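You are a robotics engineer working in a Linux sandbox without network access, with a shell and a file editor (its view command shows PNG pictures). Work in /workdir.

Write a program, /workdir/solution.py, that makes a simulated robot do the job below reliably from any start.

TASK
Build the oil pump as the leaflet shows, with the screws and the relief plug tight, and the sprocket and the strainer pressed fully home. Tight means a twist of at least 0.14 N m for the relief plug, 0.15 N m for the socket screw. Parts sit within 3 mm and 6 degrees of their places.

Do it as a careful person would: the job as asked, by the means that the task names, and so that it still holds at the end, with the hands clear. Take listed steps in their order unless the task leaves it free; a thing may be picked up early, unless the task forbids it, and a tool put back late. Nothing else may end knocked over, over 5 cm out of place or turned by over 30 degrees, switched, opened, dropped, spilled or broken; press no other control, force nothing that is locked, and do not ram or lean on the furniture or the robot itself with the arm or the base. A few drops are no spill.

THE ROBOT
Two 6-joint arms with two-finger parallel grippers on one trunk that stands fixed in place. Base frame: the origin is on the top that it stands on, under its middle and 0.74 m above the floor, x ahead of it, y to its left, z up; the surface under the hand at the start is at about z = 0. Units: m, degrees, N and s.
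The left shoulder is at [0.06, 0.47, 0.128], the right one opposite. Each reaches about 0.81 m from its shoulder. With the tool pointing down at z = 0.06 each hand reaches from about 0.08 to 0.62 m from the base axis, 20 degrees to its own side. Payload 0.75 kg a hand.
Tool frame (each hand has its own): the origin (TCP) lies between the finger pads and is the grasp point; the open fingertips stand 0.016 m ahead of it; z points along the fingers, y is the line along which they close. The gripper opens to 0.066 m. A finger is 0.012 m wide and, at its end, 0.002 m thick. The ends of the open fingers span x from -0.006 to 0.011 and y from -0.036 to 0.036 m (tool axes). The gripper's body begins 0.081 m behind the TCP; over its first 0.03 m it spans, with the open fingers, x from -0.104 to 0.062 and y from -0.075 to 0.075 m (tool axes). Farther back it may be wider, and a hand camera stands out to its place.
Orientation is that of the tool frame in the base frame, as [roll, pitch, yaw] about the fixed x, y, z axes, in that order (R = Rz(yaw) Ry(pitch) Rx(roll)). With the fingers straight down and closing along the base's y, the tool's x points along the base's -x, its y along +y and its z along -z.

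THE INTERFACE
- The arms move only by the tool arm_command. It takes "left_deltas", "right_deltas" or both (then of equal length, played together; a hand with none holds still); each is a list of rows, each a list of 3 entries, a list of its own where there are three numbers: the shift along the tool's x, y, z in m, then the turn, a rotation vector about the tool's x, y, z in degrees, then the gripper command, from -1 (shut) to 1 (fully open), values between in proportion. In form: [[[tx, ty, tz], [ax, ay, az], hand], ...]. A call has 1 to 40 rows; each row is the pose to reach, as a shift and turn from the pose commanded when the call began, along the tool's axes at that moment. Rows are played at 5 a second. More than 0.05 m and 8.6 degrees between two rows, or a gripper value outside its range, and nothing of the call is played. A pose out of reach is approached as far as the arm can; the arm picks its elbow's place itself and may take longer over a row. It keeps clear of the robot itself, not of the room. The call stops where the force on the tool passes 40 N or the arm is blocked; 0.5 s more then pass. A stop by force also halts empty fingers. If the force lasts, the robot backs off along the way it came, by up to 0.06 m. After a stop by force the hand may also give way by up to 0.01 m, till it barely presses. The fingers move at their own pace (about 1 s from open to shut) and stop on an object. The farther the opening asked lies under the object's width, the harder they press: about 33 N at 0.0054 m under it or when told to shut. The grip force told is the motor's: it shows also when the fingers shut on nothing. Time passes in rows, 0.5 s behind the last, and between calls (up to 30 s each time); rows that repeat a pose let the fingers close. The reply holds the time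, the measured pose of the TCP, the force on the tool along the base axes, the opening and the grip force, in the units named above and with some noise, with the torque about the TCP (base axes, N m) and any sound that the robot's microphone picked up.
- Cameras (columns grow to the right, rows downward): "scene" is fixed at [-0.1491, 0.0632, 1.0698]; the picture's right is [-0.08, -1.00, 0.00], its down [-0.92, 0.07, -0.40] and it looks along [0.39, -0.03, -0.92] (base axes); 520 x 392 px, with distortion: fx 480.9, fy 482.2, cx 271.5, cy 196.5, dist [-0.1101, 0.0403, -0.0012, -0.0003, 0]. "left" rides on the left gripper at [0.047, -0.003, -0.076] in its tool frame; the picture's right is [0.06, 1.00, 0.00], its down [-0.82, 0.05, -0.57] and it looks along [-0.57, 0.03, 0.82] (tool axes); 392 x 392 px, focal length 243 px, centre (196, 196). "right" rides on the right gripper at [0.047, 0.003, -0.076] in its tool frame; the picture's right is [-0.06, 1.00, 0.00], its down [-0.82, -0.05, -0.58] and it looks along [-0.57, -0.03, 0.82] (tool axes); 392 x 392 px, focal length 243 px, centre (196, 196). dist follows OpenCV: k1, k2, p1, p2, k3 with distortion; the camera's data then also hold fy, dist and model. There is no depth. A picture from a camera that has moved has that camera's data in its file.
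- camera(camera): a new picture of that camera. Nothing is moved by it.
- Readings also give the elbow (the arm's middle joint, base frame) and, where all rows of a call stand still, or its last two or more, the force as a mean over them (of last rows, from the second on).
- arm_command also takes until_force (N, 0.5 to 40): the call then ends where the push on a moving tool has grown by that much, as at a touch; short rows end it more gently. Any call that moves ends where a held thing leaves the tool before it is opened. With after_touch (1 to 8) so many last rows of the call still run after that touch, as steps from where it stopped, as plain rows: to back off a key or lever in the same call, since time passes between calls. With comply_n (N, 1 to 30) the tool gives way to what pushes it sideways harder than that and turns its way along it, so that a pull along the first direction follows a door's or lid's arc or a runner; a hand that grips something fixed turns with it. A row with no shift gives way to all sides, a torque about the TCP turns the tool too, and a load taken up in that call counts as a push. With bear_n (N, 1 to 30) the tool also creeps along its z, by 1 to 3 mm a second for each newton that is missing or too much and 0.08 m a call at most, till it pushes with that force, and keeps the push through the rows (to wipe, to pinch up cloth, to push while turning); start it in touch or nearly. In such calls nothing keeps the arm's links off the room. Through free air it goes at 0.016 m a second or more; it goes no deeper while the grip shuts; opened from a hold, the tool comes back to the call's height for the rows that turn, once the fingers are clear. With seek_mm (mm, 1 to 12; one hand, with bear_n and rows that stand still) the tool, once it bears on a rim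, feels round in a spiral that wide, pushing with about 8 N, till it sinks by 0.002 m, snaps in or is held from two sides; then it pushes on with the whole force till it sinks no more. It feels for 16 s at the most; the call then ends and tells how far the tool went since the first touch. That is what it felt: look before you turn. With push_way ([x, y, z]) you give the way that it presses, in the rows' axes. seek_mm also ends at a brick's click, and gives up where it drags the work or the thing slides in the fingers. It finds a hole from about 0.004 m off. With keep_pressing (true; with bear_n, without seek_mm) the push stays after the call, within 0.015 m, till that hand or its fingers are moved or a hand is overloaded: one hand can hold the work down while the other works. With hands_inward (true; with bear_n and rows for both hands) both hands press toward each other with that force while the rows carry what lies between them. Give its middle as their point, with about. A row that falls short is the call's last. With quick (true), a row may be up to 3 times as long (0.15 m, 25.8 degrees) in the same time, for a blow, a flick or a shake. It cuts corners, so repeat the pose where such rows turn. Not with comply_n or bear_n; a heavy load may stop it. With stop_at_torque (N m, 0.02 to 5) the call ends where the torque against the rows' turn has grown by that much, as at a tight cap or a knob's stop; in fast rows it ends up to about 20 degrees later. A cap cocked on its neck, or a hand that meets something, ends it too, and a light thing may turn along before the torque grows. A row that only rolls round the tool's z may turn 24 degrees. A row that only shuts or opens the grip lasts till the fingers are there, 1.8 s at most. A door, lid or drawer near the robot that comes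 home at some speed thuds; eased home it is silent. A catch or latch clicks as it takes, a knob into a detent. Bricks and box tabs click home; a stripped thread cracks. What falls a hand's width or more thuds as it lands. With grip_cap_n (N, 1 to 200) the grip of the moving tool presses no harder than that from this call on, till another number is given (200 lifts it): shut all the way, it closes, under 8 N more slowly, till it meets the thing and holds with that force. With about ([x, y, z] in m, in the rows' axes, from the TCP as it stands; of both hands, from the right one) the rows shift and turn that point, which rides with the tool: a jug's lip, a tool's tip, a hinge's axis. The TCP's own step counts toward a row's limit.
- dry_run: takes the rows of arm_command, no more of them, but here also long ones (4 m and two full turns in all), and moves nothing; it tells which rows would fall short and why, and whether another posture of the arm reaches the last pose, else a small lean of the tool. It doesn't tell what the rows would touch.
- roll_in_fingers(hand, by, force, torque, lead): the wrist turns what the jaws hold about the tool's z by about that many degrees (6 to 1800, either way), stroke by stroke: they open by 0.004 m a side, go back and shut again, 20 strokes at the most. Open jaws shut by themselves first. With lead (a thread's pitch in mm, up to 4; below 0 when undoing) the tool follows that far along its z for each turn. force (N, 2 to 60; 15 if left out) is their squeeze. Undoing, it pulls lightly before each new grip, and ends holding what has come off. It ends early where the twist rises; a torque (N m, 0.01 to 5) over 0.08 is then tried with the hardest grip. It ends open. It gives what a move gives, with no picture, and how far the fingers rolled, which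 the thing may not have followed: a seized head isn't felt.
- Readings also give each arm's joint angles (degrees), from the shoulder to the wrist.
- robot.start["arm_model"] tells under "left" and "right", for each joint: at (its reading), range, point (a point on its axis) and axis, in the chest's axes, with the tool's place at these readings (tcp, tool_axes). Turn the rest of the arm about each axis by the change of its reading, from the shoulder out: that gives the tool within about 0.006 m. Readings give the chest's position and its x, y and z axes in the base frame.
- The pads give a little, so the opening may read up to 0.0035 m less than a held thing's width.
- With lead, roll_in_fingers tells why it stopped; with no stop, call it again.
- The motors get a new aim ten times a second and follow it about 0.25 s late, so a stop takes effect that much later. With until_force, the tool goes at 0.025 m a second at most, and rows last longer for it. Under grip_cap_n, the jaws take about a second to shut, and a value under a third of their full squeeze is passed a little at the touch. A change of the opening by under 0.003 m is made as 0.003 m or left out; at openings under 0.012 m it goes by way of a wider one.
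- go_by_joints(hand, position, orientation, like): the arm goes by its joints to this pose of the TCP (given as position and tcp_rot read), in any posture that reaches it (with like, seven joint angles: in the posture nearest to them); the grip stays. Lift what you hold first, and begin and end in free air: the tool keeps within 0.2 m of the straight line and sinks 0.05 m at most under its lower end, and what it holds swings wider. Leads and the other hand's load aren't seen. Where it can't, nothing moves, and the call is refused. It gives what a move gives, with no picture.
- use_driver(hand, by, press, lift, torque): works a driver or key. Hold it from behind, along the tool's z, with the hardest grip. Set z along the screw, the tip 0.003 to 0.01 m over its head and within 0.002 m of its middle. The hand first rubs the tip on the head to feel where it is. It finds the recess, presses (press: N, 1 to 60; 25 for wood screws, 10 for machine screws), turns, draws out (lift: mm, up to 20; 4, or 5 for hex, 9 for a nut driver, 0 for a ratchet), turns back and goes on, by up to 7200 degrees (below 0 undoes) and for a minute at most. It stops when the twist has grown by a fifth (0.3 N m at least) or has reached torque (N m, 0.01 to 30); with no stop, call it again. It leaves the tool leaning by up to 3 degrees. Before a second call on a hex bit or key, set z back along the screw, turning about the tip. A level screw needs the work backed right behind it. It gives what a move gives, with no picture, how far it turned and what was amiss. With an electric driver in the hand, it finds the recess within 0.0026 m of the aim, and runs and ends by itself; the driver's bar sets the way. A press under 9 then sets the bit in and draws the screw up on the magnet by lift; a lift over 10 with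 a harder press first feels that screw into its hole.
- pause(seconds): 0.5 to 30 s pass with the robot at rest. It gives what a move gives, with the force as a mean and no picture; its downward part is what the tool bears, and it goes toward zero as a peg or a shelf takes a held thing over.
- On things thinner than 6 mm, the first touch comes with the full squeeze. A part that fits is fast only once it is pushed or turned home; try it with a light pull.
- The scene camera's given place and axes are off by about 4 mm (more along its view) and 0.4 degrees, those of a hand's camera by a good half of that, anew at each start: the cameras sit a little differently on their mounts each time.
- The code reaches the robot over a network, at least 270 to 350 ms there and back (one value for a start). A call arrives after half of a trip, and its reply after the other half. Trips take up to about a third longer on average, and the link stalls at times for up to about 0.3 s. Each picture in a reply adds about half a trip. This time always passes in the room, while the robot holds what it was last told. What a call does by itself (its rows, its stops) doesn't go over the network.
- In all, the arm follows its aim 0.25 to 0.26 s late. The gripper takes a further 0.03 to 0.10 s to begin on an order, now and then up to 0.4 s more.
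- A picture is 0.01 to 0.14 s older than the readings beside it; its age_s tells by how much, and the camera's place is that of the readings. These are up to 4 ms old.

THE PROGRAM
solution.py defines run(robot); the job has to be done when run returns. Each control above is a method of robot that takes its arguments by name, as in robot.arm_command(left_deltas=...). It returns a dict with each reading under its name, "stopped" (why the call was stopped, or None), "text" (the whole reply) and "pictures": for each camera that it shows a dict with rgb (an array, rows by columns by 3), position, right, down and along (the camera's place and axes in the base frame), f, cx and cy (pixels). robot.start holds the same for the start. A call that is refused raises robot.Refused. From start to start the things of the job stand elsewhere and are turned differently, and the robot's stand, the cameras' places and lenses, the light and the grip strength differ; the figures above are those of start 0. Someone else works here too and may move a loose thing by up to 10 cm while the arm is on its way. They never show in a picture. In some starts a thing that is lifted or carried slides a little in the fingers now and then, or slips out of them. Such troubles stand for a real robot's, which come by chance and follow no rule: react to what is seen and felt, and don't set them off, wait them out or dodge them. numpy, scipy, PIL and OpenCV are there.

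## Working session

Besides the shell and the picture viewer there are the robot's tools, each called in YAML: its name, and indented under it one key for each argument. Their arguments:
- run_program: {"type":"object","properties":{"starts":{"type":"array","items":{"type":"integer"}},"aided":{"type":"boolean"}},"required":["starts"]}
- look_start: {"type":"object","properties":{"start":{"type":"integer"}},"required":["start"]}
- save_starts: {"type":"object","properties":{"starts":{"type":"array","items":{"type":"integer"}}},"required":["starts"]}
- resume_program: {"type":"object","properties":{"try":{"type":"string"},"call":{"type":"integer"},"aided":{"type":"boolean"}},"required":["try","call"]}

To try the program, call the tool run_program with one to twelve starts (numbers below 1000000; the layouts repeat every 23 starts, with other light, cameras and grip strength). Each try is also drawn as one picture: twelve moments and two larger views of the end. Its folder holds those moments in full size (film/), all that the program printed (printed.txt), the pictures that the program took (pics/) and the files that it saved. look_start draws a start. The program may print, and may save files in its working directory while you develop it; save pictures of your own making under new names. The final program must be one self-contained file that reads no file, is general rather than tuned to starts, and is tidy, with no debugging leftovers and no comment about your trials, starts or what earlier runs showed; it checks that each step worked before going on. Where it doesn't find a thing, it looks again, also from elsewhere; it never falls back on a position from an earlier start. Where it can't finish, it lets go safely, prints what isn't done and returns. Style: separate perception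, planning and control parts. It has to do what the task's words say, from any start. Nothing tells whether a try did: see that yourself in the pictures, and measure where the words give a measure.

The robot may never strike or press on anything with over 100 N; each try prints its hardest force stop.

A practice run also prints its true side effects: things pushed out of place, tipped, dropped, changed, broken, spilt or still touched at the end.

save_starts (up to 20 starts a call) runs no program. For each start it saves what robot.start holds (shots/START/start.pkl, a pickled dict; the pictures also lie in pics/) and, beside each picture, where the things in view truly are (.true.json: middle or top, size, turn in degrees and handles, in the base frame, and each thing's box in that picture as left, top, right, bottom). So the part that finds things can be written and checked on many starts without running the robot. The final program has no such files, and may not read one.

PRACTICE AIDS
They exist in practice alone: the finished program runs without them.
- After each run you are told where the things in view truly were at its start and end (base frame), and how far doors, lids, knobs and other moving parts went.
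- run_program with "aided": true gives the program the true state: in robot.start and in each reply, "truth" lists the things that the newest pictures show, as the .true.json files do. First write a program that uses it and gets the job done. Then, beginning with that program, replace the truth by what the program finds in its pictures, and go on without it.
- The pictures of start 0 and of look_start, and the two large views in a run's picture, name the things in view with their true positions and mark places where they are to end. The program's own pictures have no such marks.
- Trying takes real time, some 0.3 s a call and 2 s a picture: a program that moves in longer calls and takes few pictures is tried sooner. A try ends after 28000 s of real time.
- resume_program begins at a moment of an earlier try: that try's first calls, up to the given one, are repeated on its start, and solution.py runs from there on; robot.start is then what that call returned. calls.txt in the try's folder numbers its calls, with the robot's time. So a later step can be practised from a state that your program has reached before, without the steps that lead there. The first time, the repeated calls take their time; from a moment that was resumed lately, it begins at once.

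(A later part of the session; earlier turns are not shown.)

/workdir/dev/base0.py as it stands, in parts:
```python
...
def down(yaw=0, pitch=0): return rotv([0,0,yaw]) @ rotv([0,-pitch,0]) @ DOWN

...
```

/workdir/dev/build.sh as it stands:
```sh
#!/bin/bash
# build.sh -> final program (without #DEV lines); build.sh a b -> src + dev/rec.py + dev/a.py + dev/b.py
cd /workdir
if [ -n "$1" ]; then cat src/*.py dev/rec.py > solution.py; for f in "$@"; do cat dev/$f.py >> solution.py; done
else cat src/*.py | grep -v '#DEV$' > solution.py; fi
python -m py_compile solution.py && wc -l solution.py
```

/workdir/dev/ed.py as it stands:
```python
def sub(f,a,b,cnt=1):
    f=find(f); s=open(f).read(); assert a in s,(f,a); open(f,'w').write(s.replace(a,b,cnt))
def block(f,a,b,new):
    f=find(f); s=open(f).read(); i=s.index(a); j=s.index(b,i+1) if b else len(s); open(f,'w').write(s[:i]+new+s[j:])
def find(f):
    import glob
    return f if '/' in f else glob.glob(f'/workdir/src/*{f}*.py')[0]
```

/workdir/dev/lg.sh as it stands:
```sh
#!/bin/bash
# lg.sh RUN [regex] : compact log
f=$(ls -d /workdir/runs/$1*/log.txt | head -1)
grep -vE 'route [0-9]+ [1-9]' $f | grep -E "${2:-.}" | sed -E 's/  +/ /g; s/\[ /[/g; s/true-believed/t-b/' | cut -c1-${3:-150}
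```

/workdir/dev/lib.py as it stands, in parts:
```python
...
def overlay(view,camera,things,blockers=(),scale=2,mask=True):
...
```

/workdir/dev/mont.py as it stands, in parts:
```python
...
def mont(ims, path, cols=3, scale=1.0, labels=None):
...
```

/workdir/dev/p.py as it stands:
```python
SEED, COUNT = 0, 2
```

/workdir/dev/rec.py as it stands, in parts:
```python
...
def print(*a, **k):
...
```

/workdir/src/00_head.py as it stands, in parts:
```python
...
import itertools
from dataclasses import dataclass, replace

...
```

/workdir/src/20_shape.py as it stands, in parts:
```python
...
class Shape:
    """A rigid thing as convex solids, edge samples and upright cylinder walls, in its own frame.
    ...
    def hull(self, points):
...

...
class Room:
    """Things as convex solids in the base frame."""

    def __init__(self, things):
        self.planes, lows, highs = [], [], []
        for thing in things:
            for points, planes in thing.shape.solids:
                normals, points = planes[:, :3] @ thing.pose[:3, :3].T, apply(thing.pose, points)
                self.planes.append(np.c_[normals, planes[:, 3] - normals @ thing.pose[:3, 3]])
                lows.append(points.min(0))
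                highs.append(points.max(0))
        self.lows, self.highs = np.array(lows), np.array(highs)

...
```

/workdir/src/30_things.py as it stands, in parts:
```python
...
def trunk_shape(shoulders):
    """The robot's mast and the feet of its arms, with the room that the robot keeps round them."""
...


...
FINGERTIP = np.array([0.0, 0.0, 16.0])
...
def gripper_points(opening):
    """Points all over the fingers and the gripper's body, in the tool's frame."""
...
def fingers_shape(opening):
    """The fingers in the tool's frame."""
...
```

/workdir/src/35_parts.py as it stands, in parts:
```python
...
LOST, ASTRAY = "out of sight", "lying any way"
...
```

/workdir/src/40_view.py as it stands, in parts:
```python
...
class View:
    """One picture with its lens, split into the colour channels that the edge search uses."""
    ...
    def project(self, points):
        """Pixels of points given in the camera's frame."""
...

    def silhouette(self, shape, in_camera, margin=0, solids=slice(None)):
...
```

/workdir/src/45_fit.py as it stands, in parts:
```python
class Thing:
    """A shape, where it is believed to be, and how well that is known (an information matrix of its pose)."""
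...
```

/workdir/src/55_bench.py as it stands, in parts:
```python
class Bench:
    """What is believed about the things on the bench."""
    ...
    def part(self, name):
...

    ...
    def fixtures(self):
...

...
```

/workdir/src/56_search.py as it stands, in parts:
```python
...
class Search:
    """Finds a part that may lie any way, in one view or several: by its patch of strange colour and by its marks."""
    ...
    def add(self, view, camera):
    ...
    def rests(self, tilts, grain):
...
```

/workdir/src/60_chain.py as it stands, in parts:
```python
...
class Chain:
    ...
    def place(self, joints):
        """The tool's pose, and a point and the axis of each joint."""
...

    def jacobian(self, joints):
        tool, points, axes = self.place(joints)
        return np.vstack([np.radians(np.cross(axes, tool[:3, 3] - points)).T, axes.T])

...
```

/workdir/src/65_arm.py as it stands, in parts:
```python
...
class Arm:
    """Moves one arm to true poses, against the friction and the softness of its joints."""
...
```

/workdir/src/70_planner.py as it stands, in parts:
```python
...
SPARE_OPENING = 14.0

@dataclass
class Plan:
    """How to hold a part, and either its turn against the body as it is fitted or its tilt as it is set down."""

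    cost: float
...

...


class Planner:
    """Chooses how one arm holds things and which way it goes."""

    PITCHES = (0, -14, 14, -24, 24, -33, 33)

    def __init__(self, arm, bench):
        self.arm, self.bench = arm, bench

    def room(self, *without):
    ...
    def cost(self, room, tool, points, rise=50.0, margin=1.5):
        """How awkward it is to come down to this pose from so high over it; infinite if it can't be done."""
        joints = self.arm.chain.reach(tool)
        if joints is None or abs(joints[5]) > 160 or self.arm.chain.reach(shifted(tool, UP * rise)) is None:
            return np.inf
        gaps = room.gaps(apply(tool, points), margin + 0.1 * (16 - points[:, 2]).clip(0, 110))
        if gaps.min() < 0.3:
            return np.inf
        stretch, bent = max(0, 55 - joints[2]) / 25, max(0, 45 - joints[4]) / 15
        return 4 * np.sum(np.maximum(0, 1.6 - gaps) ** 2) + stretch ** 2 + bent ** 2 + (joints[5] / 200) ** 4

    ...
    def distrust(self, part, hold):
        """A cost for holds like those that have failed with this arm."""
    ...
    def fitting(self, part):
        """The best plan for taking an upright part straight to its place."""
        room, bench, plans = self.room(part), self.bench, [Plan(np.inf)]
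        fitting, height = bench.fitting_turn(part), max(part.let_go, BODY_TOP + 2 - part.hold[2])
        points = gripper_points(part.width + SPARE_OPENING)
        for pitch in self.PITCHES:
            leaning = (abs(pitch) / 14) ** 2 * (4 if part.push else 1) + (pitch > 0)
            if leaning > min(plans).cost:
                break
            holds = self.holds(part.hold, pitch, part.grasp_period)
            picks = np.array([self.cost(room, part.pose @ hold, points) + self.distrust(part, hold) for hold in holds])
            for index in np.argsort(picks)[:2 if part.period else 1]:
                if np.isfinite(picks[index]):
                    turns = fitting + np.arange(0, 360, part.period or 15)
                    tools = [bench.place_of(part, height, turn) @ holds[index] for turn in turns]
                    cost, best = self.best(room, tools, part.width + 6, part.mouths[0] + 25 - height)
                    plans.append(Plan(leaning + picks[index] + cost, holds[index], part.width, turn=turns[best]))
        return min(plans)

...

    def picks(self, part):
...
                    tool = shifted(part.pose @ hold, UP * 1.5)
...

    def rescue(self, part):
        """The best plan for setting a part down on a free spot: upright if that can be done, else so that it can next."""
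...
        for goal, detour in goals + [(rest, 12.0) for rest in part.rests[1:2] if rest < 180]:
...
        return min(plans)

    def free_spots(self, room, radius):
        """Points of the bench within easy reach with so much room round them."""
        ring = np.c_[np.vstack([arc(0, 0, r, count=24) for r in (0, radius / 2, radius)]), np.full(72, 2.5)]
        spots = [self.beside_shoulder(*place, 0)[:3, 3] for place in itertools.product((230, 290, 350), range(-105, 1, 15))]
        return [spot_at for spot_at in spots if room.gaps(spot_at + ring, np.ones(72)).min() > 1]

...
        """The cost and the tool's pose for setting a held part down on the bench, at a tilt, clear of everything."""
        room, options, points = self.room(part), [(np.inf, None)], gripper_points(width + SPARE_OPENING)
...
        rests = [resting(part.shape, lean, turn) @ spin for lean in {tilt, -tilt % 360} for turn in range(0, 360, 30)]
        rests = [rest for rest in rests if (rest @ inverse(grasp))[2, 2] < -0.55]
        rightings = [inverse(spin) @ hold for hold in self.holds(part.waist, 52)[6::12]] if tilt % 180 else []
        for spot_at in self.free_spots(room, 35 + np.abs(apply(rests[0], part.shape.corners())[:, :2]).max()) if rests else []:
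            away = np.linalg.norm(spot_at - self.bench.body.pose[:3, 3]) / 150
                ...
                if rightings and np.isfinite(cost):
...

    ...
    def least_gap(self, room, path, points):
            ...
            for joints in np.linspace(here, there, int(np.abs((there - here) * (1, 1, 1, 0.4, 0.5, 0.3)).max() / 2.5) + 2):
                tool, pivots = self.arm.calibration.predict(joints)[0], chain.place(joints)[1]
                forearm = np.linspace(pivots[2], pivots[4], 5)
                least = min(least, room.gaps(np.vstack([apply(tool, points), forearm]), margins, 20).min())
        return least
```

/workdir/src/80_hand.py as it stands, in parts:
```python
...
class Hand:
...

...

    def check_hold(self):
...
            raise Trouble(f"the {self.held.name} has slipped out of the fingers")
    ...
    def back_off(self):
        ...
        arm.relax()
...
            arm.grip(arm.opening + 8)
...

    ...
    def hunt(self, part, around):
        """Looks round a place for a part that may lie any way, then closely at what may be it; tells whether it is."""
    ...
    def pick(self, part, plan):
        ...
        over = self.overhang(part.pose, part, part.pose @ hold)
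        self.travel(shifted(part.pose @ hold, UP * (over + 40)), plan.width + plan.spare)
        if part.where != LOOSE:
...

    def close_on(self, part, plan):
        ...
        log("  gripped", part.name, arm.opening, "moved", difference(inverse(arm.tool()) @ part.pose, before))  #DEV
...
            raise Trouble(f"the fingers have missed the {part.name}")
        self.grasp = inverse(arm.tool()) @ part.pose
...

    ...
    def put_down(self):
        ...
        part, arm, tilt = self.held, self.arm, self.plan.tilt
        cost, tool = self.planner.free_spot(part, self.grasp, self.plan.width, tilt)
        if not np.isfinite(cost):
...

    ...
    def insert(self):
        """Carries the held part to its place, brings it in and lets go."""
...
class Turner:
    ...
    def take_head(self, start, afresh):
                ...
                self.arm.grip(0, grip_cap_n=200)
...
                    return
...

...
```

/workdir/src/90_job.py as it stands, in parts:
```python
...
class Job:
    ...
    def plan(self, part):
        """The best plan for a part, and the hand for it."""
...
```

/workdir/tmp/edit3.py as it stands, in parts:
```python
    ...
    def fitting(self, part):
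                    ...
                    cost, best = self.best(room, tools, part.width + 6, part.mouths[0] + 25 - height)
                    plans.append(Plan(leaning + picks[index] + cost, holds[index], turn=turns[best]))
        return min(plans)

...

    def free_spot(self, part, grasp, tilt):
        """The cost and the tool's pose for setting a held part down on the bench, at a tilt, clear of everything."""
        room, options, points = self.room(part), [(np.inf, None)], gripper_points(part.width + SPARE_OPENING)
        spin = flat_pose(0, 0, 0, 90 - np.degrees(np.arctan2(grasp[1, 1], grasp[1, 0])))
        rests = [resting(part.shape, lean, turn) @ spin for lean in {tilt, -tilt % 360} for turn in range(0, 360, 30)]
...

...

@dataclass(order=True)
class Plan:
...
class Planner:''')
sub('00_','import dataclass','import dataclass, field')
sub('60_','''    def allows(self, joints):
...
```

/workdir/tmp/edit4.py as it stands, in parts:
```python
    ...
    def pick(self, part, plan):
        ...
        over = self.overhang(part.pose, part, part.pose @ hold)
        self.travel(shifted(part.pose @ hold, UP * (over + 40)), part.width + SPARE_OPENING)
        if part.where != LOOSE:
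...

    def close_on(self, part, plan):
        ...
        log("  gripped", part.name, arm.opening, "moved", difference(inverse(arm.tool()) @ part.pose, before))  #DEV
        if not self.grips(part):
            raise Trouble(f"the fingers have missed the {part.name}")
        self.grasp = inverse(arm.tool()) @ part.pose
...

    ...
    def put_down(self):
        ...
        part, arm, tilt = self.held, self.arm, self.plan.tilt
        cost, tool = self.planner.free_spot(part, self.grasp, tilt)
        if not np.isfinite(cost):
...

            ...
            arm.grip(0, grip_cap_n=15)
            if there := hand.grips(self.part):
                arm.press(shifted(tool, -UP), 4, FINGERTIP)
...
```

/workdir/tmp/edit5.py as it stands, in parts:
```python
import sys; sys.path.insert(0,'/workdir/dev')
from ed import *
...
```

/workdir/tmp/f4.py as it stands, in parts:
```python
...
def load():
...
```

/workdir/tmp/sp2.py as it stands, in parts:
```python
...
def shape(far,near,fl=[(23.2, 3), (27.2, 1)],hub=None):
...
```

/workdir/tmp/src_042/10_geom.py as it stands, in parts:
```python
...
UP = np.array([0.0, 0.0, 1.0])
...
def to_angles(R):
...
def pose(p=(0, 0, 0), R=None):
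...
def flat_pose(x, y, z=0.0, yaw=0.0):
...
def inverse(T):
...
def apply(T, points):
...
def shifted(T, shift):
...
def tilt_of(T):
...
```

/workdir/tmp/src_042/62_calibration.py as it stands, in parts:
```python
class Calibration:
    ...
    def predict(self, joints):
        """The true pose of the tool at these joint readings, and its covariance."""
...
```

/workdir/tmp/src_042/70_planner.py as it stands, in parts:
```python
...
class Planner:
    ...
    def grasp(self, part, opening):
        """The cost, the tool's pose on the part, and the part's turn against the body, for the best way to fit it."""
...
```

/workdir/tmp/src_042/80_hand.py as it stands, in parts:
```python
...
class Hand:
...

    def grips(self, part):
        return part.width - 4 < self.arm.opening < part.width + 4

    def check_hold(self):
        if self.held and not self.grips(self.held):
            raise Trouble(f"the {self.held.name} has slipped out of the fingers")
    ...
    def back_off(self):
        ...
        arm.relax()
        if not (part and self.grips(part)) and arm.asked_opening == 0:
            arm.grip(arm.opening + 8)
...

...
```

```bash
cd /workdir && cat > tmp/edit6.py <<'E'
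import sys; sys.path.insert(0,'/workdir/dev')
from ed import *
block('70_','@dataclass(order=True)','class Planner:','''@dataclass
class Plan:
    """How to hold a part, and either its turn against the body as it is fitted or its tilt as it is set down."""

    cost: float
    hold: np.ndarray = None
    width: float = 0.0
    spare: float = SPARE_OPENING
    turn: float = None
    tilt: float = 0.0

    def __lt__(self, other):
        return self.cost < other.cost


''')
sub('00_','dataclass, field','dataclass, replace')
sub('70_','holds[index], turn=turns[best]','holds[index], part.width, turn=turns[best]')
block('70_','    def picks(self','    def free_spots(','''    def kinds_of_hold(self, part):
        """Sets of holds with their width: for each lean against the part's axis, and by the ends of one that lies."""
        if tilt_of(part.pose) < 30:
            return [(self.holds(part.hold, pitch, part.grasp_period), part.width) for pitch in self.PITCHES + (-45, 45)]
        kinds = [(self.holds(part.waist, pitch), part.width) for pitch in range(-169, 181, 13)]
        if part.height < 50:
            kinds.append(([hold @ flat_pose(0, 0, 0, turn) for hold in self.holds(part.middle, 90) for turn in (90, -90)],
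                          part.height))
        return [([hold @ pose(UP * depth) for hold in holds for depth in (5, 3, 1)], width) for holds, width in kinds]

    def picks(self, part):
        """The best plan of each kind for taking a part as it lies; the fingertips may graze what it lies on."""
        room, level = self.room(part), 0.4 if tilt_of(part.pose) < 30 else 0.2
        for holds, width in self.kinds_of_hold(part):
            plans = [Plan(np.inf)]
            for spare, risk in ((SPARE_OPENING, 0), (6, 3)):
                points = gripper_points(width + spare)
                for hold in holds if min(plans).cost > risk + 3 else ():
                    tool = shifted(part.pose @ hold, UP * 1.5)
                    if tool[2, 2] < -0.55 and abs(tool[2, 1]) < level:
                        shallow = 0.2 * (apply(tool, FINGERTIP) - apply(part.pose, part.waist))[2] + 1
                        cost = risk + 2 * (1 + tool[2, 2]) + min(max(shallow, 0), 1.5) + self.distrust(part, hold)
                        plans.append(Plan(cost + self.cost(room, tool, points, margin=0.6), hold, width, spare))
            yield min(plans)

    def rescue(self, part):
        """The best plan for setting a part down on a free spot: upright if that can be done, else so that it can next."""
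        picks, tilt, plans = sorted(self.picks(part)), tilt_of(part.pose), [Plan(np.inf)]
        settled = tilt < 30 or np.abs(np.array(part.rests) - tilt).min() < 3
        goals = [(0, 0.0), (180, 0.0)][:1 + part.reversible] if settled else []
        for goal, detour in goals + [(rest, 12.0) for rest in part.rests[1:2] if rest < 180]:
            for pick in picks:
                if pick.cost + detour < min(plans).cost:
                    cost = self.free_spot(part, inverse(pick.hold), pick.width, goal)[0]
                    plans.append(replace(pick, cost=pick.cost + detour + cost, tilt=goal))
        return min(plans)

''')
sub('70_','def free_spot(self, part, grasp, tilt):','def free_spot(self, part, grasp, width, tilt):')
sub('70_','''[(np.inf, None)], gripper_points(part.width + SPARE_OPENING)
        spin = flat_pose(0, 0, 0, 90 - np.degrees(np.arctan2(grasp[1, 1], grasp[1, 0])))''','''[(np.inf, None)], gripper_points(width + SPARE_OPENING)
        across = grasp[int(abs(grasp[1, 2]) < 0.7)]
        spin = flat_pose(0, 0, 0, 90 - np.degrees(np.arctan2(across[1], across[0])))''')
sub('80_','free_spot(part, self.grasp, tilt)','free_spot(part, self.grasp, self.plan.width, tilt)')
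sub('80_','''    def grips(self, part):
        return part.width - 4 < self.arm.opening < part.width + 4

    def check_hold(self):
        if self.held and not self.grips(self.held):''','''    def grips(self, width):
        return abs(self.arm.opening - width) < 4

    def check_hold(self):
        if self.held and not self.grips(self.plan.width):''')
sub('80_','if not (part and self.grips(part))','if not (part and self.grips(self.plan.width))')
sub('80_','        if not self.grips(part):\n','        if not self.grips(plan.width):\n')
sub('80_','hand.grips(self.part)','hand.grips(self.part.width)',5)
sub('80_','(over + 40)), part.width + SPARE_OPENING)','(over + 40)), plan.width + plan.spare)')
E
python tmp/edit6.py && dev/build.sh p e4 && grep -n "grips(" src/*.py | cut -c1-120; OMP_NUM_THREADS=1 timeout 400 python tmp/r1.py | head -11
```

```text
2523 solution.py
src/80_hand.py:26:    def grips(self, width):
src/80_hand.py:30:        if self.held and not self.grips(self.plan.width):
src/80_hand.py:53:        if not (part and self.grips(self.plan.width)) and arm.asked_opening == 0:
src/80_hand.py:152:        if not self.grips(plan.width):
src/80_hand.py:356:                if self.hand.grips(self.part.width):
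src/80_hand.py:372:            if there := hand.grips(self.part.width):
7 idler pin [262. 251.   6.] 90 ['2.7 tilt 0 lean 38', 'inf tilt 0.0 '] 1s
7 drive gear [264. 235.  -0.] 0 ['2.7 tilt 0 lean 0', 'inf tilt 0.0 '] 3s
7 relief plug [167. -29.   6.] 47 ['2.0 tilt 0 lean 13', '2.9 tilt 0 lean 13'] 4s
7 screw 2 [215.  -6.  12.] 81 ['17.8 tilt 81 lean 31', '19.0 tilt 81 lean 31'] 3s
11 idler pin [258. 113.  18.] 91 ['inf tilt 0.0 ', 'inf tilt 0.0 '] 1s
11 drive gear [230. 202.  21.] 92 ['16.4 tilt 90 lean 25', 'inf tilt 0.0 '] 1s
11 dowel 1 [162. 212.   4.] 90 ['13.9 tilt 90 lean 1', 'inf tilt 0.0 '] 3s
11 strainer [152. 191.   8.] 76 ['5.4 tilt 0 lean 24', '6.0 tilt 0 lean 24'] 1s
11 idler gear [ 21. 250.  17.] 90 ['2.2 tilt 0 lean 38', 'inf tilt 0.0 '] 2s
11 cover [330. 318.   9.] 7 ['3.0 tilt 0 lean 7', 'inf tilt 0.0 '] 2s
11 relief piston [ 303. -121.    7.] 90 ['14.8 tilt 90 lean 30', '15.5 tilt 90 lean 30'] 4s
```

run_program:
  starts: [0,1,5,7,10,11,16,17]
  aided: true

```text
start 0: the program ran to its end; ended at 603 s after 268 calls; force stops 0; side effects: none; picture: runs/042_start0/film.png
truly, at the start (base frame, m): idler pin middle [0.3, 0.295, 0.023], turned -90.0 degrees; drive gear middle [0.3, 0.349, 0.05], turned -90.0 degrees; relief piston middle [0.275, -0.104, 0.015], turned -90.0 degrees; relief spring middle [0.275, -0.14, 0.015], turned -90.0 degrees; pump cover middle [0.413, 0.411, 0.014], turned -54.0 degrees; shaft seal middle [0.222, -0.25, 0.005], turned -102.0 degrees; relief plug middle [0.225, -0.178, 0.019], turned -90.0 degrees; chain sprocket middle [0.246, -0.318, 0.009], turned -109.0 degrees; oil strainer middle [0.21, 0.35, 0.044], turned -90.0 degrees; socket screw middle [0.207, -0.14, 0.018], turned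 -90.0 degrees; socket screw middle [0.207, -0.104, 0.018], turned -90.0 degrees; socket screw middle [0.241, -0.14, 0.018], turned -90.0 degrees; socket screw middle [0.241, -0.104, 0.018], turned -90.0 degrees; hex key middle [0.307, -0.178, 0.07], turned -90.0 degrees; leaflet middle [0.507, -0.025, 0.133], turned -71.0 degrees
truly, at the end (base frame, m): idler pin middle [0.3, 0.295, 0.023], turned -88.0 degrees; drive gear middle [0.255, 0.111, 0.06], turned -33.0 degrees; relief piston middle [0.275, -0.104, 0.015], turned -90.0 degrees; relief spring middle [0.275, -0.14, 0.015], turned -90.0 degrees; pump cover middle [0.413, 0.411, 0.014], turned -54.0 degrees; shaft seal middle [0.222, -0.25, 0.005], turned -102.0 degrees; dowel middle [0.286, 0.079, 0.053], turned -37.0 degrees; relief plug middle [0.225, -0.178, 0.019], turned -90.0 degrees; chain sprocket middle [0.246, -0.318, 0.009], turned -109.0 degrees; oil strainer middle [0.204, 0.352, 0.045], turned -76.0 degrees; socket screw middle [0.207, -0.14, 0.018], turned -90.0 degrees; socket screw middle [0.207, -0.104, 0.018], turned -90.0 degrees; socket screw middle [0.241, -0.14, 0.018], turned -90.0 degrees; socket screw middle [0.241, -0.104, 0.018], turned -90.0 degrees; leaflet middle [0.507, -0.025, 0.133], turned -71.0 degrees; hex key middle [0.307, -0.178, 0.07], turned -90.0 degrees
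ive gear+ dowel 2+

start 1: the program ran to its end; ended at 419 s after 197 calls; force stops 0; side effects: none; picture: runs/042_start1/film.png
truly, at the start (base frame, m): idler pin middle [0.3, 0.295, 0.023], turned -90.0 degrees; drive gear middle [0.3, 0.349, 0.05], turned -90.0 degrees; idler gear middle [0.238, 0.421, 0.012], turned -77.0 degrees; relief piston middle [0.275, -0.104, 0.015], turned -90.0 degrees; relief spring middle [0.275, -0.14, 0.015], turned -90.0 degrees; pump cover middle [0.349, 0.493, 0.014], turned -82.0 degrees; shaft seal middle [0.087, -0.115, 0.005], turned -97.0 degrees; relief plug middle [0.225, -0.178, 0.019], turned -90.0 degrees; chain sprocket middle [0.249, -0.295, 0.009], turned -56.0 degrees; oil strainer middle [0.21, 0.35, 0.044], turned -90.0 degrees; socket screw middle [0.207, -0.14, 0.018], turned -90.0 degrees; socket screw middle [0.207, -0.104, 0.018], turned -90.0 degrees; socket screw middle [0.241, -0.14, 0.018], turned -90.0 degrees; socket screw middle [0.241, -0.104, 0.018], turned -90.0 degrees; hex key middle [0.307, -0.178, 0.07], turned -90.0 degrees; leaflet middle [0.491, 0.159, 0.133], turned -75.0 degrees
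truly, at the end (base frame, m): idler pin middle [0.3, 0.295, 0.023], turned -90.0 degrees; drive gear middle [0.255, 0.111, 0.06], turned -150.0 degrees; idler gear middle [0.238, 0.421, 0.012], turned -77.0 degrees; relief piston middle [0.275, -0.104, 0.015], turned -90.0 degrees; relief spring middle [0.275, -0.14, 0.015], turned -90.0 degrees; pump cover middle [0.349, 0.493, 0.014], turned -82.0 degrees; shaft seal middle [0.087, -0.115, 0.005], turned -97.0 degrees; dowel middle [0.224, 0.111, 0.053], turned 147.0 degrees; relief plug middle [0.225, -0.178, 0.019], turned -90.0 degrees; chain sprocket middle [0.249, -0.295, 0.009], turned -56.0 degrees; oil strainer middle [0.21, 0.35, 0.044], turned -90.0 degrees; socket screw middle [0.207, -0.14, 0.018], turned -90.0 degrees; socket screw middle [0.207, -0.104, 0.018], turned -90.0 degrees; socket screw middle [0.241, -0.14, 0.018], turned -90.0 degrees; socket screw middle [0.241, -0.104, 0.018], turned -90.0 degrees; hex key middle [0.307, -0.178, 0.07], turned -90.0 degrees
ive gear+ dowel 1+

start 5: the program ran to its end; ended at 442 s after 205 calls; force stops 0; side effects: none; picture: runs/042_start5/film.png
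truly, at the start (base frame, m): idler pin middle [0.25, 0.245, 0.023], turned -90.0 degrees; drive gear middle [0.25, 0.299, 0.05], turned -90.0 degrees; idler gear middle [0.06, 0.337, 0.012], turned -66.0 degrees; relief piston middle [0.225, -0.154, 0.015], turned -90.0 degrees; relief spring middle [0.225, -0.19, 0.015], turned -90.0 degrees; pump cover middle [0.333, 0.437, 0.014], turned -97.0 degrees; shaft seal middle [0.008, -0.17, 0.005], turned -128.0 degrees; relief plug middle [0.175, -0.228, 0.019], turned -90.0 degrees; chain sprocket middle [0.251, -0.352, 0.009], turned -124.0 degrees; oil strainer middle [0.16, 0.3, 0.044], turned -90.0 degrees; socket screw middle [0.157, -0.19, 0.018], turned -90.0 degrees; socket screw middle [0.157, -0.154, 0.018], turned -90.0 degrees; socket screw middle [0.191, -0.19, 0.018], turned -90.0 degrees; socket screw middle [0.191, -0.154, 0.018], turned -90.0 degrees; hex key middle [0.257, -0.228, 0.07], turned -90.0 degrees; leaflet middle [0.437, 0.118, 0.133], turned -82.0 degrees
truly, at the end (base frame, m): idler pin middle [0.25, 0.245, 0.023], turned -90.0 degrees; drive gear middle [0.25, 0.299, 0.05], turned -90.0 degrees; idler gear middle [0.059, 0.12, 0.012], turned -69.0 degrees; relief piston middle [0.225, -0.154, 0.015], turned -90.0 degrees; relief spring middle [0.225, -0.19, 0.015], turned -90.0 degrees; shaft seal middle [0.008, -0.17, 0.005], turned -128.0 degrees; dowel middle [0.236, 0.029, 0.053], turned -179.0 degrees; relief plug middle [0.175, -0.228, 0.019], turned -90.0 degrees; chain sprocket middle [0.251, -0.352, 0.009], turned -124.0 degrees; oil strainer middle [0.16, 0.3, 0.044], turned -90.0 degrees; socket screw middle [0.157, -0.19, 0.018], turned -90.0 degrees; socket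 screw middle [0.157, -0.154, 0.018], turned -90.0 degrees; socket screw middle [0.191, -0.19, 0.018], turned -90.0 degrees; socket screw middle [0.191, -0.154, 0.018], turned -90.0 degrees; hex key middle [0.257, -0.228, 0.07], turned -90.0 degrees; leaflet middle [0.437, 0.118, 0.133], turned -82.0 degrees
ler gear+ dowel 2+

start 7: the program ran to its end; ended at 307 s after 128 calls; force stops 0; side effects: none; picture: runs/042_start7/film.png
truly, at the start (base frame, m): idler pin middle [0.3, 0.295, 0.023], turned -90.0 degrees; drive gear middle [0.3, 0.349, 0.05], turned -90.0 degrees; idler gear middle [0.08, 0.327, 0.012], turned -55.0 degrees; relief piston middle [0.275, -0.104, 0.015], turned -90.0 degrees; relief spring middle [0.275, -0.14, 0.015], turned -90.0 degrees; shaft seal middle [0.097, -0.188, 0.005], turned -55.0 degrees; relief plug middle [0.225, -0.178, 0.019], turned -90.0 degrees; chain sprocket middle [0.167, -0.314, 0.009], turned -101.0 degrees; oil strainer middle [0.21, 0.35, 0.044], turned -90.0 degrees; socket screw middle [0.207, -0.14, 0.018], turned -90.0 degrees; socket screw middle [0.207, -0.104, 0.018], turned -90.0 degrees; socket screw middle [0.241, -0.14, 0.018], turned -90.0 degrees; socket screw middle [0.241, -0.104, 0.018], turned -90.0 degrees; hex key middle [0.307, -0.178, 0.07], turned -90.0 degrees; leaflet middle [0.527, 0.108, 0.133], turned -82.0 degrees
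truly, at the end (base frame, m): idler pin middle [0.301, 0.293, 0.023], turned -88.0 degrees; drive gear middle [0.315, 0.299, 0.03], turned -175.0 degrees; idler gear middle [0.08, 0.327, 0.012], turned -55.0 degrees; relief piston middle [0.275, -0.104, 0.015], turned -90.0 degrees; relief spring middle [0.275, -0.14, 0.015], turned -90.0 degrees; pump cover middle [0.302, 0.455, 0.014], turned -98.0 degrees; shaft seal middle [0.097, -0.188, 0.005], turned -55.0 degrees; relief plug middle [0.225, -0.178, 0.019], turned -90.0 degrees; chain sprocket middle [0.167, -0.314, 0.009], turned -101.0 degrees; oil strainer middle [0.255, 0.173, 0.078], turned -103.0 degrees; socket screw middle [0.207, -0.14, 0.018], turned -90.0 degrees; socket screw middle [0.207, -0.104, 0.018], turned -90.0 degrees; socket screw middle [0.241, -0.14, 0.018], turned -90.0 degrees; socket screw middle [0.241, -0.104, 0.018], turned -90.0 degrees; hex key middle [0.307, -0.178, 0.07], turned -90.0 degrees; leaflet middle [0.527, 0.108, 0.133], turned -82.0 degrees
ive gear- strainer+

start 10: the program ran to its end; ended at 312 s after 152 calls; force stops 0; side effects: none; picture: runs/042_start10/film.png
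truly, at the start (base frame, m): idler pin middle [0.3, 0.295, 0.023], turned -90.0 degrees; drive gear middle [0.3, 0.349, 0.05], turned -90.0 degrees; idler gear middle [0.25, 0.49, 0.012], turned -119.0 degrees; relief piston middle [0.275, -0.104, 0.015], turned -90.0 degrees; relief spring middle [0.275, -0.14, 0.015], turned -90.0 degrees; pump cover middle [0.359, 0.479, 0.014], turned -105.0 degrees; shaft seal middle [0.049, -0.214, 0.005], turned -100.0 degrees; relief plug middle [0.225, -0.178, 0.019], turned -90.0 degrees; chain sprocket middle [0.368, -0.254, 0.009], turned -99.0 degrees; oil strainer middle [0.21, 0.35, 0.044], turned -90.0 degrees; socket screw middle [0.207, -0.14, 0.018], turned -90.0 degrees; socket screw middle [0.207, -0.104, 0.018], turned -90.0 degrees; socket screw middle [0.241, -0.14, 0.018], turned -90.0 degrees; socket screw middle [0.241, -0.104, 0.018], turned -90.0 degrees; hex key middle [0.307, -0.178, 0.07], turned -90.0 degrees; leaflet middle [0.526, 0.022, 0.133], turned -91.0 degrees
truly, at the end (base frame, m): idler pin middle [0.3, 0.295, 0.023], turned -90.0 degrees; drive gear middle [0.3, 0.349, 0.05], turned -90.0 degrees; idler gear middle [0.25, 0.49, 0.012], turned -119.0 degrees; relief piston middle [0.275, -0.104, 0.015], turned -90.0 degrees; relief spring middle [0.275, -0.14, 0.015], turned -90.0 degrees; pump cover middle [0.359, 0.479, 0.014], turned -105.0 degrees; shaft seal middle [0.049, -0.214, 0.005], turned -100.0 degrees; dowel middle [0.286, 0.079, 0.053], turned -75.0 degrees; relief plug middle [0.059, -0.119, 0.01], turned 29.0 degrees; chain sprocket middle [0.368, -0.254, 0.009], turned -99.0 degrees; oil strainer middle [0.21, 0.35, 0.044], turned -90.0 degrees; socket screw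 middle [0.207, -0.14, 0.018], turned -90.0 degrees; socket screw middle [0.207, -0.104, 0.018], turned -90.0 degrees; socket screw middle [0.243, -0.14, 0.018], turned -90.0 degrees; socket screw middle [0.241, -0.104, 0.018], turned -90.0 degrees; hex key middle [0.307, -0.178, 0.07], turned -90.0 degrees
dowel 2+ ief plug+

start 11: the program ran to its end; ended at 786 s after 318 calls; force stops 0; side effects: none; picture: runs/042_start11/film.png
truly, at the start (base frame, m): idler pin middle [0.25, 0.245, 0.023], turned -90.0 degrees; drive gear middle [0.25, 0.299, 0.05], turned -90.0 degrees; idler gear middle [0.081, 0.341, 0.012], turned -53.0 degrees; relief piston middle [0.225, -0.154, 0.015], turned -90.0 degrees; relief spring middle [0.225, -0.19, 0.015], turned -90.0 degrees; pump cover middle [0.367, 0.373, 0.014], turned -126.0 degrees; shaft seal middle [0.103, -0.206, 0.005], turned -120.0 degrees; relief plug middle [0.175, -0.228, 0.019], turned -90.0 degrees; chain sprocket middle [0.245, -0.343, 0.009], turned -104.0 degrees; oil strainer middle [0.16, 0.3, 0.044], turned -90.0 degrees; socket screw middle [0.157, -0.19, 0.018], turned -90.0 degrees; socket screw middle [0.157, -0.154, 0.018], turned -90.0 degrees; socket screw middle [0.191, -0.19, 0.018], turned -90.0 degrees; socket screw middle [0.191, -0.154, 0.018], turned -90.0 degrees; hex key middle [0.257, -0.228, 0.07], turned -90.0 degrees
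truly, at the end (base frame, m): idler pin middle [0.25, 0.245, 0.023], turned -90.0 degrees; drive gear middle [0.25, 0.299, 0.05], turned -90.0 degrees; idler gear middle [0.081, 0.341, 0.012], turned -53.0 degrees; relief piston middle [0.225, -0.154, 0.015], turned -90.0 degrees; pump cover middle [0.367, 0.373, 0.014], turned -126.0 degrees; shaft seal middle [0.067, -0.182, 0.005], turned -59.0 degrees; dowel middle [0.197, 0.24, 0.016], turned -90.0 degrees; dowel middle [0.157, 0.24, 0.016], turned -90.0 degrees; relief plug middle [0.175, -0.228, 0.019], turned -90.0 degrees; chain sprocket middle [0.245, -0.343, 0.009], turned -104.0 degrees; oil strainer middle [0.16, 0.3, 0.044], turned -90.0 degrees; socket screw middle [0.066, -0.123, 0.014], turned -1.0 degrees; hex key middle [0.257, -0.228, 0.07], turned -90.0 degrees; leaflet middle [0.46, 0.018, 0.133], turned -106.0 degrees
screw 2+ aft seal+

start 16: the program ran to its end; ended at 436 s after 185 calls; force stops 2, the hardest at 51 N; side effects: none; picture: runs/042_start16/film.png
truly, at the start (base frame, m): idler pin middle [0.3, 0.295, 0.023], turned -90.0 degrees; idler gear middle [0.186, 0.454, 0.012], turned -90.0 degrees; relief piston middle [0.275, -0.104, 0.015], turned -90.0 degrees; relief spring middle [0.275, -0.14, 0.015], turned -90.0 degrees; shaft seal middle [0.145, -0.242, 0.005], turned -64.0 degrees; relief plug middle [0.225, -0.178, 0.019], turned -90.0 degrees; chain sprocket middle [0.251, -0.312, 0.009], turned -91.0 degrees; oil strainer middle [0.21, 0.35, 0.044], turned -90.0 degrees; socket screw middle [0.207, -0.14, 0.018], turned -90.0 degrees; socket screw middle [0.207, -0.104, 0.018], turned -90.0 degrees; socket screw middle [0.241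, -0.14, 0.018], turned -90.0 degrees; socket screw middle [0.241, -0.104, 0.018], turned -90.0 degrees; hex key middle [0.307, -0.178, 0.07], turned -90.0 degrees; leaflet middle [0.499, 0.071, 0.133], turned -79.0 degrees
truly, at the end (base frame, m): idler pin middle [0.3, 0.295, 0.023], turned -90.0 degrees; drive gear middle [0.3, 0.349, 0.05], turned -90.0 degrees; idler gear middle [0.061, 0.124, 0.012], turned -120.0 degrees; relief piston middle [0.275, -0.104, 0.015], turned -90.0 degrees; relief spring middle [0.275, -0.14, 0.015], turned -90.0 degrees; pump cover middle [0.319, 0.474, 0.014], turned -64.0 degrees; shaft seal middle [0.145, -0.242, 0.005], turned -64.0 degrees; relief plug middle [0.225, -0.178, 0.019], turned -90.0 degrees; chain sprocket middle [0.251, -0.312, 0.009], turned -91.0 degrees; oil strainer middle [0.21, 0.35, 0.044], turned -89.0 degrees; socket screw middle [0.207, -0.14, 0.018], turned -90.0 degrees; socket screw middle [0.207, -0.104, 0.018], turned -90.0 degrees; socket screw middle [0.241, -0.14, 0.018], turned -90.0 degrees; socket screw middle [0.137, 0.192, 0.014], turned 59.0 degrees; hex key middle [0.306, -0.176, 0.07], turned -92.0 degrees; leaflet middle [0.499, 0.071, 0.133], turned -79.0 degrees
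ler gear+ screw 2+

start 17: the program ran to its end; ended at 271 s after 131 calls; force stops 0; side effects: none; picture: runs/042_start17/film.png
truly, at the start (base frame, m): idler pin middle [0.3, 0.295, 0.023], turned -90.0 degrees; drive gear middle [0.3, 0.349, 0.05], turned -90.0 degrees; idler gear middle [0.067, 0.317, 0.012], turned -70.0 degrees; relief piston middle [0.275, -0.104, 0.015], turned -90.0 degrees; relief spring middle [0.275, -0.14, 0.015], turned -90.0 degrees; pump cover middle [0.283, 0.504, 0.014], turned -89.0 degrees; shaft seal middle [0.1, -0.186, 0.005], turned -114.0 degrees; relief plug middle [0.225, -0.178, 0.019], turned -90.0 degrees; chain sprocket middle [0.377, -0.267, 0.009], turned -97.0 degrees; oil strainer middle [0.21, 0.35, 0.044], turned -90.0 degrees; socket screw middle [0.207, -0.14, 0.018], turned -90.0 degrees; socket screw middle [0.207, -0.104, 0.018], turned -90.0 degrees; socket screw middle [0.241, -0.14, 0.018], turned -90.0 degrees; socket screw middle [0.241, -0.104, 0.018], turned -90.0 degrees; hex key middle [0.307, -0.178, 0.07], turned -90.0 degrees; leaflet middle [0.503, 0.145, 0.133], turned -73.0 degrees
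truly, at the end (base frame, m): idler pin middle [0.255, 0.079, 0.033], turned -70.0 degrees; drive gear middle [0.3, 0.349, 0.05], turned -90.0 degrees; idler gear middle [0.128, 0.192, 0.012], turned -11.0 degrees; relief piston middle [0.275, -0.104, 0.015], turned -90.0 degrees; relief spring middle [0.275, -0.14, 0.015], turned -90.0 degrees; pump cover middle [0.283, 0.504, 0.014], turned -89.0 degrees; shaft seal middle [0.1, -0.186, 0.005], turned -114.0 degrees; relief plug middle [0.225, -0.178, 0.019], turned -90.0 degrees; chain sprocket middle [0.377, -0.267, 0.009], turned -97.0 degrees; oil strainer middle [0.21, 0.35, 0.044], turned -90.0 degrees; socket screw middle [0.207, -0.14, 0.018], turned -90.0 degrees; socket screw middle [0.207, -0.104, 0.018], turned -90.0 degrees; socket screw middle [0.241, -0.14, 0.018], turned -90.0 degrees; socket screw middle [0.241, -0.104, 0.018], turned -90.0 degrees; hex key middle [0.307, -0.178, 0.07], turned -90.0 degrees; leaflet middle [0.503, 0.145, 0.133], turned -73.0 degrees
dler pin+ ler gear+
```

```bash
cd /workdir; for s in 7 16 11; do echo == $s; dev/lg.sh 042_start$s/ 'DROP|HUNT|TROUBLE|DOWN|GOT|cost|!|gripped' 175 2>/dev/null || true; done 2>&1 | head -5; f(){ grep -E "$2" runs/042_start$1/log.txt | sed -E 's/  +/ /g; s/\[ /[/g; s/true-believed/tb/; s/ yaw [-0-9. ()]+//; s/ z \[.*//; s/([0-9]+\.[0-9])[0-9]/\1/g' | cut -c1-150; }; for s in 7 16; do echo == $s; f $s 'DROP|HUNT|TROUBLE|DOWN|GOT|cost|!'; done
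```

```text
== 7
== 16
== 11
== 7
 32 70 drive gear left cost 0.0 tool [-179.9 -0.0 150.5] turn 240.0 tilt 0.0
 45 96 DROP drive gear [280.8 355.0 88.6]
 45 96 TROUBLE the drive gear has slipped out of the fingers ['step', 'fetch', 'pick', 'close_on', 'dev_lifted', 'drop', 'check_hold']
 56 123 HUNT drive gear rough 0.9 score 0.9 filled 0.7 at [297.9 303.1 30.2] tilt 104.1 tb [-0.5 -0.6 -0.4]tilt 103
 56 123 TROUBLE the drive gear can't be taken ['step', 'fetch', 'plan']
 66 158 HUNT drive gear rough 0.9 score 0.8 filled 0.6 at [298.5 303.7 29.2] tilt 101.8 tb [-1.1 -1.2 0.5 ]tilt 103
 66 158 TROUBLE the drive gear can't be taken ['step', 'fetch', 'plan']
 69 174 strainer left cost 0.0 tool [-179.9 -0.0 165.5] turn 315.0 tilt 0.0
 82 199 DROP strainer [199.4 325.9 85.8]
 82 199 TROUBLE the strainer has slipped out of the fingers ['step', 'fetch', 'pick', 'close_on', 'dev_lifted', 'drop', 'check_hold']
 94 241 HUNT strainer rough 1.3 score 1.2 filled 0.6 at [198.8 326.7 55.4] tilt 0.0 tb [0.4 -0.9 -0.5]tilt 0
 94 241 strainer left cost 0.0 tool [179.9 -0.0 129.2] turn 345.0 tilt 0.0
 105 268 GOT strainer 23 tb [-0.0 0.0 0.1]tilt 0
 124 301 ! left {} None heard: snap
== 16
 32 69 idler gear left cost 6.3 tool [180. -24. -179.7] turn 0.0 tilt 0.0
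 45 102 ! left {} stopped in row 29 (left hand): the force on the tool passed its limit at 45 N (the readings are from after the stop); the commanded 
 49 108 DROP idler gear [205.3 341.2 87.4 ]
 51 113 GOT idler gear 2 tb [-0.5 0.3 8.8]tilt 1
 58 128 DOWN [0.7 -1.3 0.5 -0.3 -0.2 0.2] F [0.7 -0.5 1.5] open 36.9
 61 133 screw 2 right cost 0.0 tool [179.9 0.0 -75.0] turn 330.0 tilt 0.0
 75 162 DROP screw 2 [242.4 -108.1 62.1]
 75 162 TROUBLE the screw 2 has slipped out of the fingers ['step', 'fetch', 'pick', 'close_on', 'dev_lifted', 'drop', 'check_hold']
 87 193 HUNT screw 2 rough 0.9 score 1.0 filled 0.9 at [273.8 -119.7 20.9] tilt 81.0 tb [-0.8 0.5 -0.8]tilt 81
 87 193 screw 2 right cost 14.3 tool [-180. 55. -20.6] turn None tilt 0
 88 206 ! right {} stopped in row 33 (right hand): the force on the tool passed its limit at 51 N (the readings are from after the stop); the commande
 89 207 TROUBLE the right arm was stopped: stopped in row 33 (right hand): the force on the tool passed its limit at 51 N (the readings are from after
 100 241 HUNT screw 2 rough 0.9 score 1.0 filled 0.9 at [273.7 -119.8 20.8] tilt 80.9 tb [-0.8 0.5 -0.7]tilt 81
 100 241 screw 2 left cost 15.7 tool [169.6 29.5 64.1] turn None tilt 81
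 123 302 DOWN [0.0 -0.7 0.1 -0.2 0.1 0. ] F [-0.5 3.6 11.7] open 27.2
 134 325 HUNT screw 2 rough 0.8 score 0.8 filled 0.7 at [60.1 238.4 5.7 ] tilt 81.0 tb [0.9 0.3 -0.8]tilt 81
 134 325 screw 2 left cost 1.9 tool [-180. -29. 178.5] turn None tilt 0
 149 362 DOWN [-0.0 -0.8 0.1 -0.0 -0.0 -0.0] F [-1.6 0.1 5.5] open 11.8
 160 388 HUNT screw 2 rough 1.1 score 1.2 filled 0.9 at [135.4 188.8 14.1] tilt 0.0 tb [0.6 0.0 -0.3]tilt 0
 160 388 screw 2 left cost 0.0 tool [-180. -0.0 105.2] turn 0.0 tilt 0.0
 175 416 GOT screw 2 100 tb [0. 0.4 0.6]tilt 0
 182 430 DOWN [0.9 -1.5 0.0 -0.4 -0.0 -0.3] F [-0.2 -1. 9.9] open 12.1
```

```bash
cd /workdir && cat > tmp/edit7.py <<'E'
import sys; sys.path.insert(0,'/workdir/dev')
from ed import *
block('20_','    """Things as convex solids','        self.lows, self.highs','''    """Things as convex solids in the base frame, filled in under what overhangs."""

    def __init__(self, things):
        self.planes, lows, highs = [], [], []
        for thing in things:
            for points, _ in thing.shape.solids:
                points = apply(thing.pose, points)
                points, planes = Shape().hull(np.vstack([points, points * (1, 1, 0) - UP])).solids[0]
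                self.planes.append(planes[planes[:, 2] > -0.99])
                lows.append(points.min(0))
                highs.append(points.max(0))
''')
sub('70_','''        if gaps.min() < 0.3:
            return np.inf
        stretch''','''        if tool[2, 2] > -0.93:
            gaps = np.r_[gaps, room.gaps(self.arm.chain.forearm(joints), np.full(5, 50.0)) - 0.45]
        if gaps.min() < 0.3:
            return np.inf
        stretch''')
sub('70_','''                tool, pivots = self.arm.calibration.predict(joints)[0], chain.place(joints)[1]
                forearm = np.linspace(pivots[2], pivots[4], 5)
                least = min(least, room.gaps(np.vstack([apply(tool, points), forearm]), margins, 20).min())''','''                gripper = apply(self.arm.calibration.predict(joints)[0], points)
                least = min(least, room.gaps(np.vstack([gripper, chain.forearm(joints)]), margins, 20).min())''')
sub('60_','''    def jacobian(self''','''    def forearm(self, joints):
        pivots = self.place(joints)[1]
        return np.linspace(pivots[2], pivots[4], 5)

    def jacobian(self''')
E
python tmp/edit7.py; cat > dev/hunt.py <<'E'
exec(open('/workdir/dev/lib.py').read())
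def hunts(run):
    st=pickle.load(open(f'runs/{run}/rec.pkl','rb'))[0]
    class R: start=st
    for h in pickle.load(open(f'runs/{run}/hunts.pkl','rb')):
        bench=Bench(Thing('robot',trunk_shape([(60,470,0),(60,-470,0)]))); th=dict(h['things'])
        for t in bench.fixtures()+bench.parts: t.pose=th.get(t.name)
        part=bench.part(h['name']); s=Search(bench,part)
        for pic,cam,M,op in h['pics']:
            v=View(pic); v.free=1-v.silhouette(fingers_shape(op),inverse(M),3); s.add(v,cam)
        part.pose,part.where=h['T'],ASTRAY
        yield h,bench,part,s,[Planner(Arm(R,side),bench) for side in ('left','right')]
def crops(s,T,size=110,strange=False):
    out=[]
    for v,cam in (s.strange_views if strange else s.plain_views):
        if strange: v=copy.copy(v); v.rgb=np.where(v.free[...,None]>0,v.rgb*2.5,(0,0,120))
        im=overlay(v,cam,[Thing('x',s.outline,T)],s.things,scale=2,mask=False); x,y=np.int32(v.project(apply(inverse(cam)@T,s.part.middle))*2).clip(0,780)
        out.append(np.pad(im,((size,size),(size,size),(0,0)))[y:y+2*size,x:x+2*size])
    return out
E
cat > tmp/r2.py <<'E'
exec(open('dev/hunt.py').read())
h,bench,part,s,pls=next(hunts('042_start7')); t0=time.time(); pls[0].room(); print(time.time()-t0)
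print([round(p.cost,1) for p in pls[0].picks(part)], part.pose[:3,2])
mont(crops(s,part.pose,170),'tmp/a.png',3,1,['']*3)
h,bench,part,s,pls=next(hunts('042_start16'))
for pl in pls: p=pl.rescue(part); print(p.cost,p.tilt,None if p.hold is None else to_angles((part.pose@p.hold)[:3,:3]))
E
python tmp/r2.py
```

```text
0.019622325897216797
[inf, inf, inf, inf, inf, inf, inf, inf, inf, inf, inf, inf, inf, inf, inf, inf, inf, inf, inf, inf, inf, inf, inf, inf, inf, inf, inf] [ 0.58 -0.77 -0.24]
15.505916795835782 81 [169.63  29.59  64.17]
19.339134172268803 81 [-169.63  -29.59 -115.83]
```

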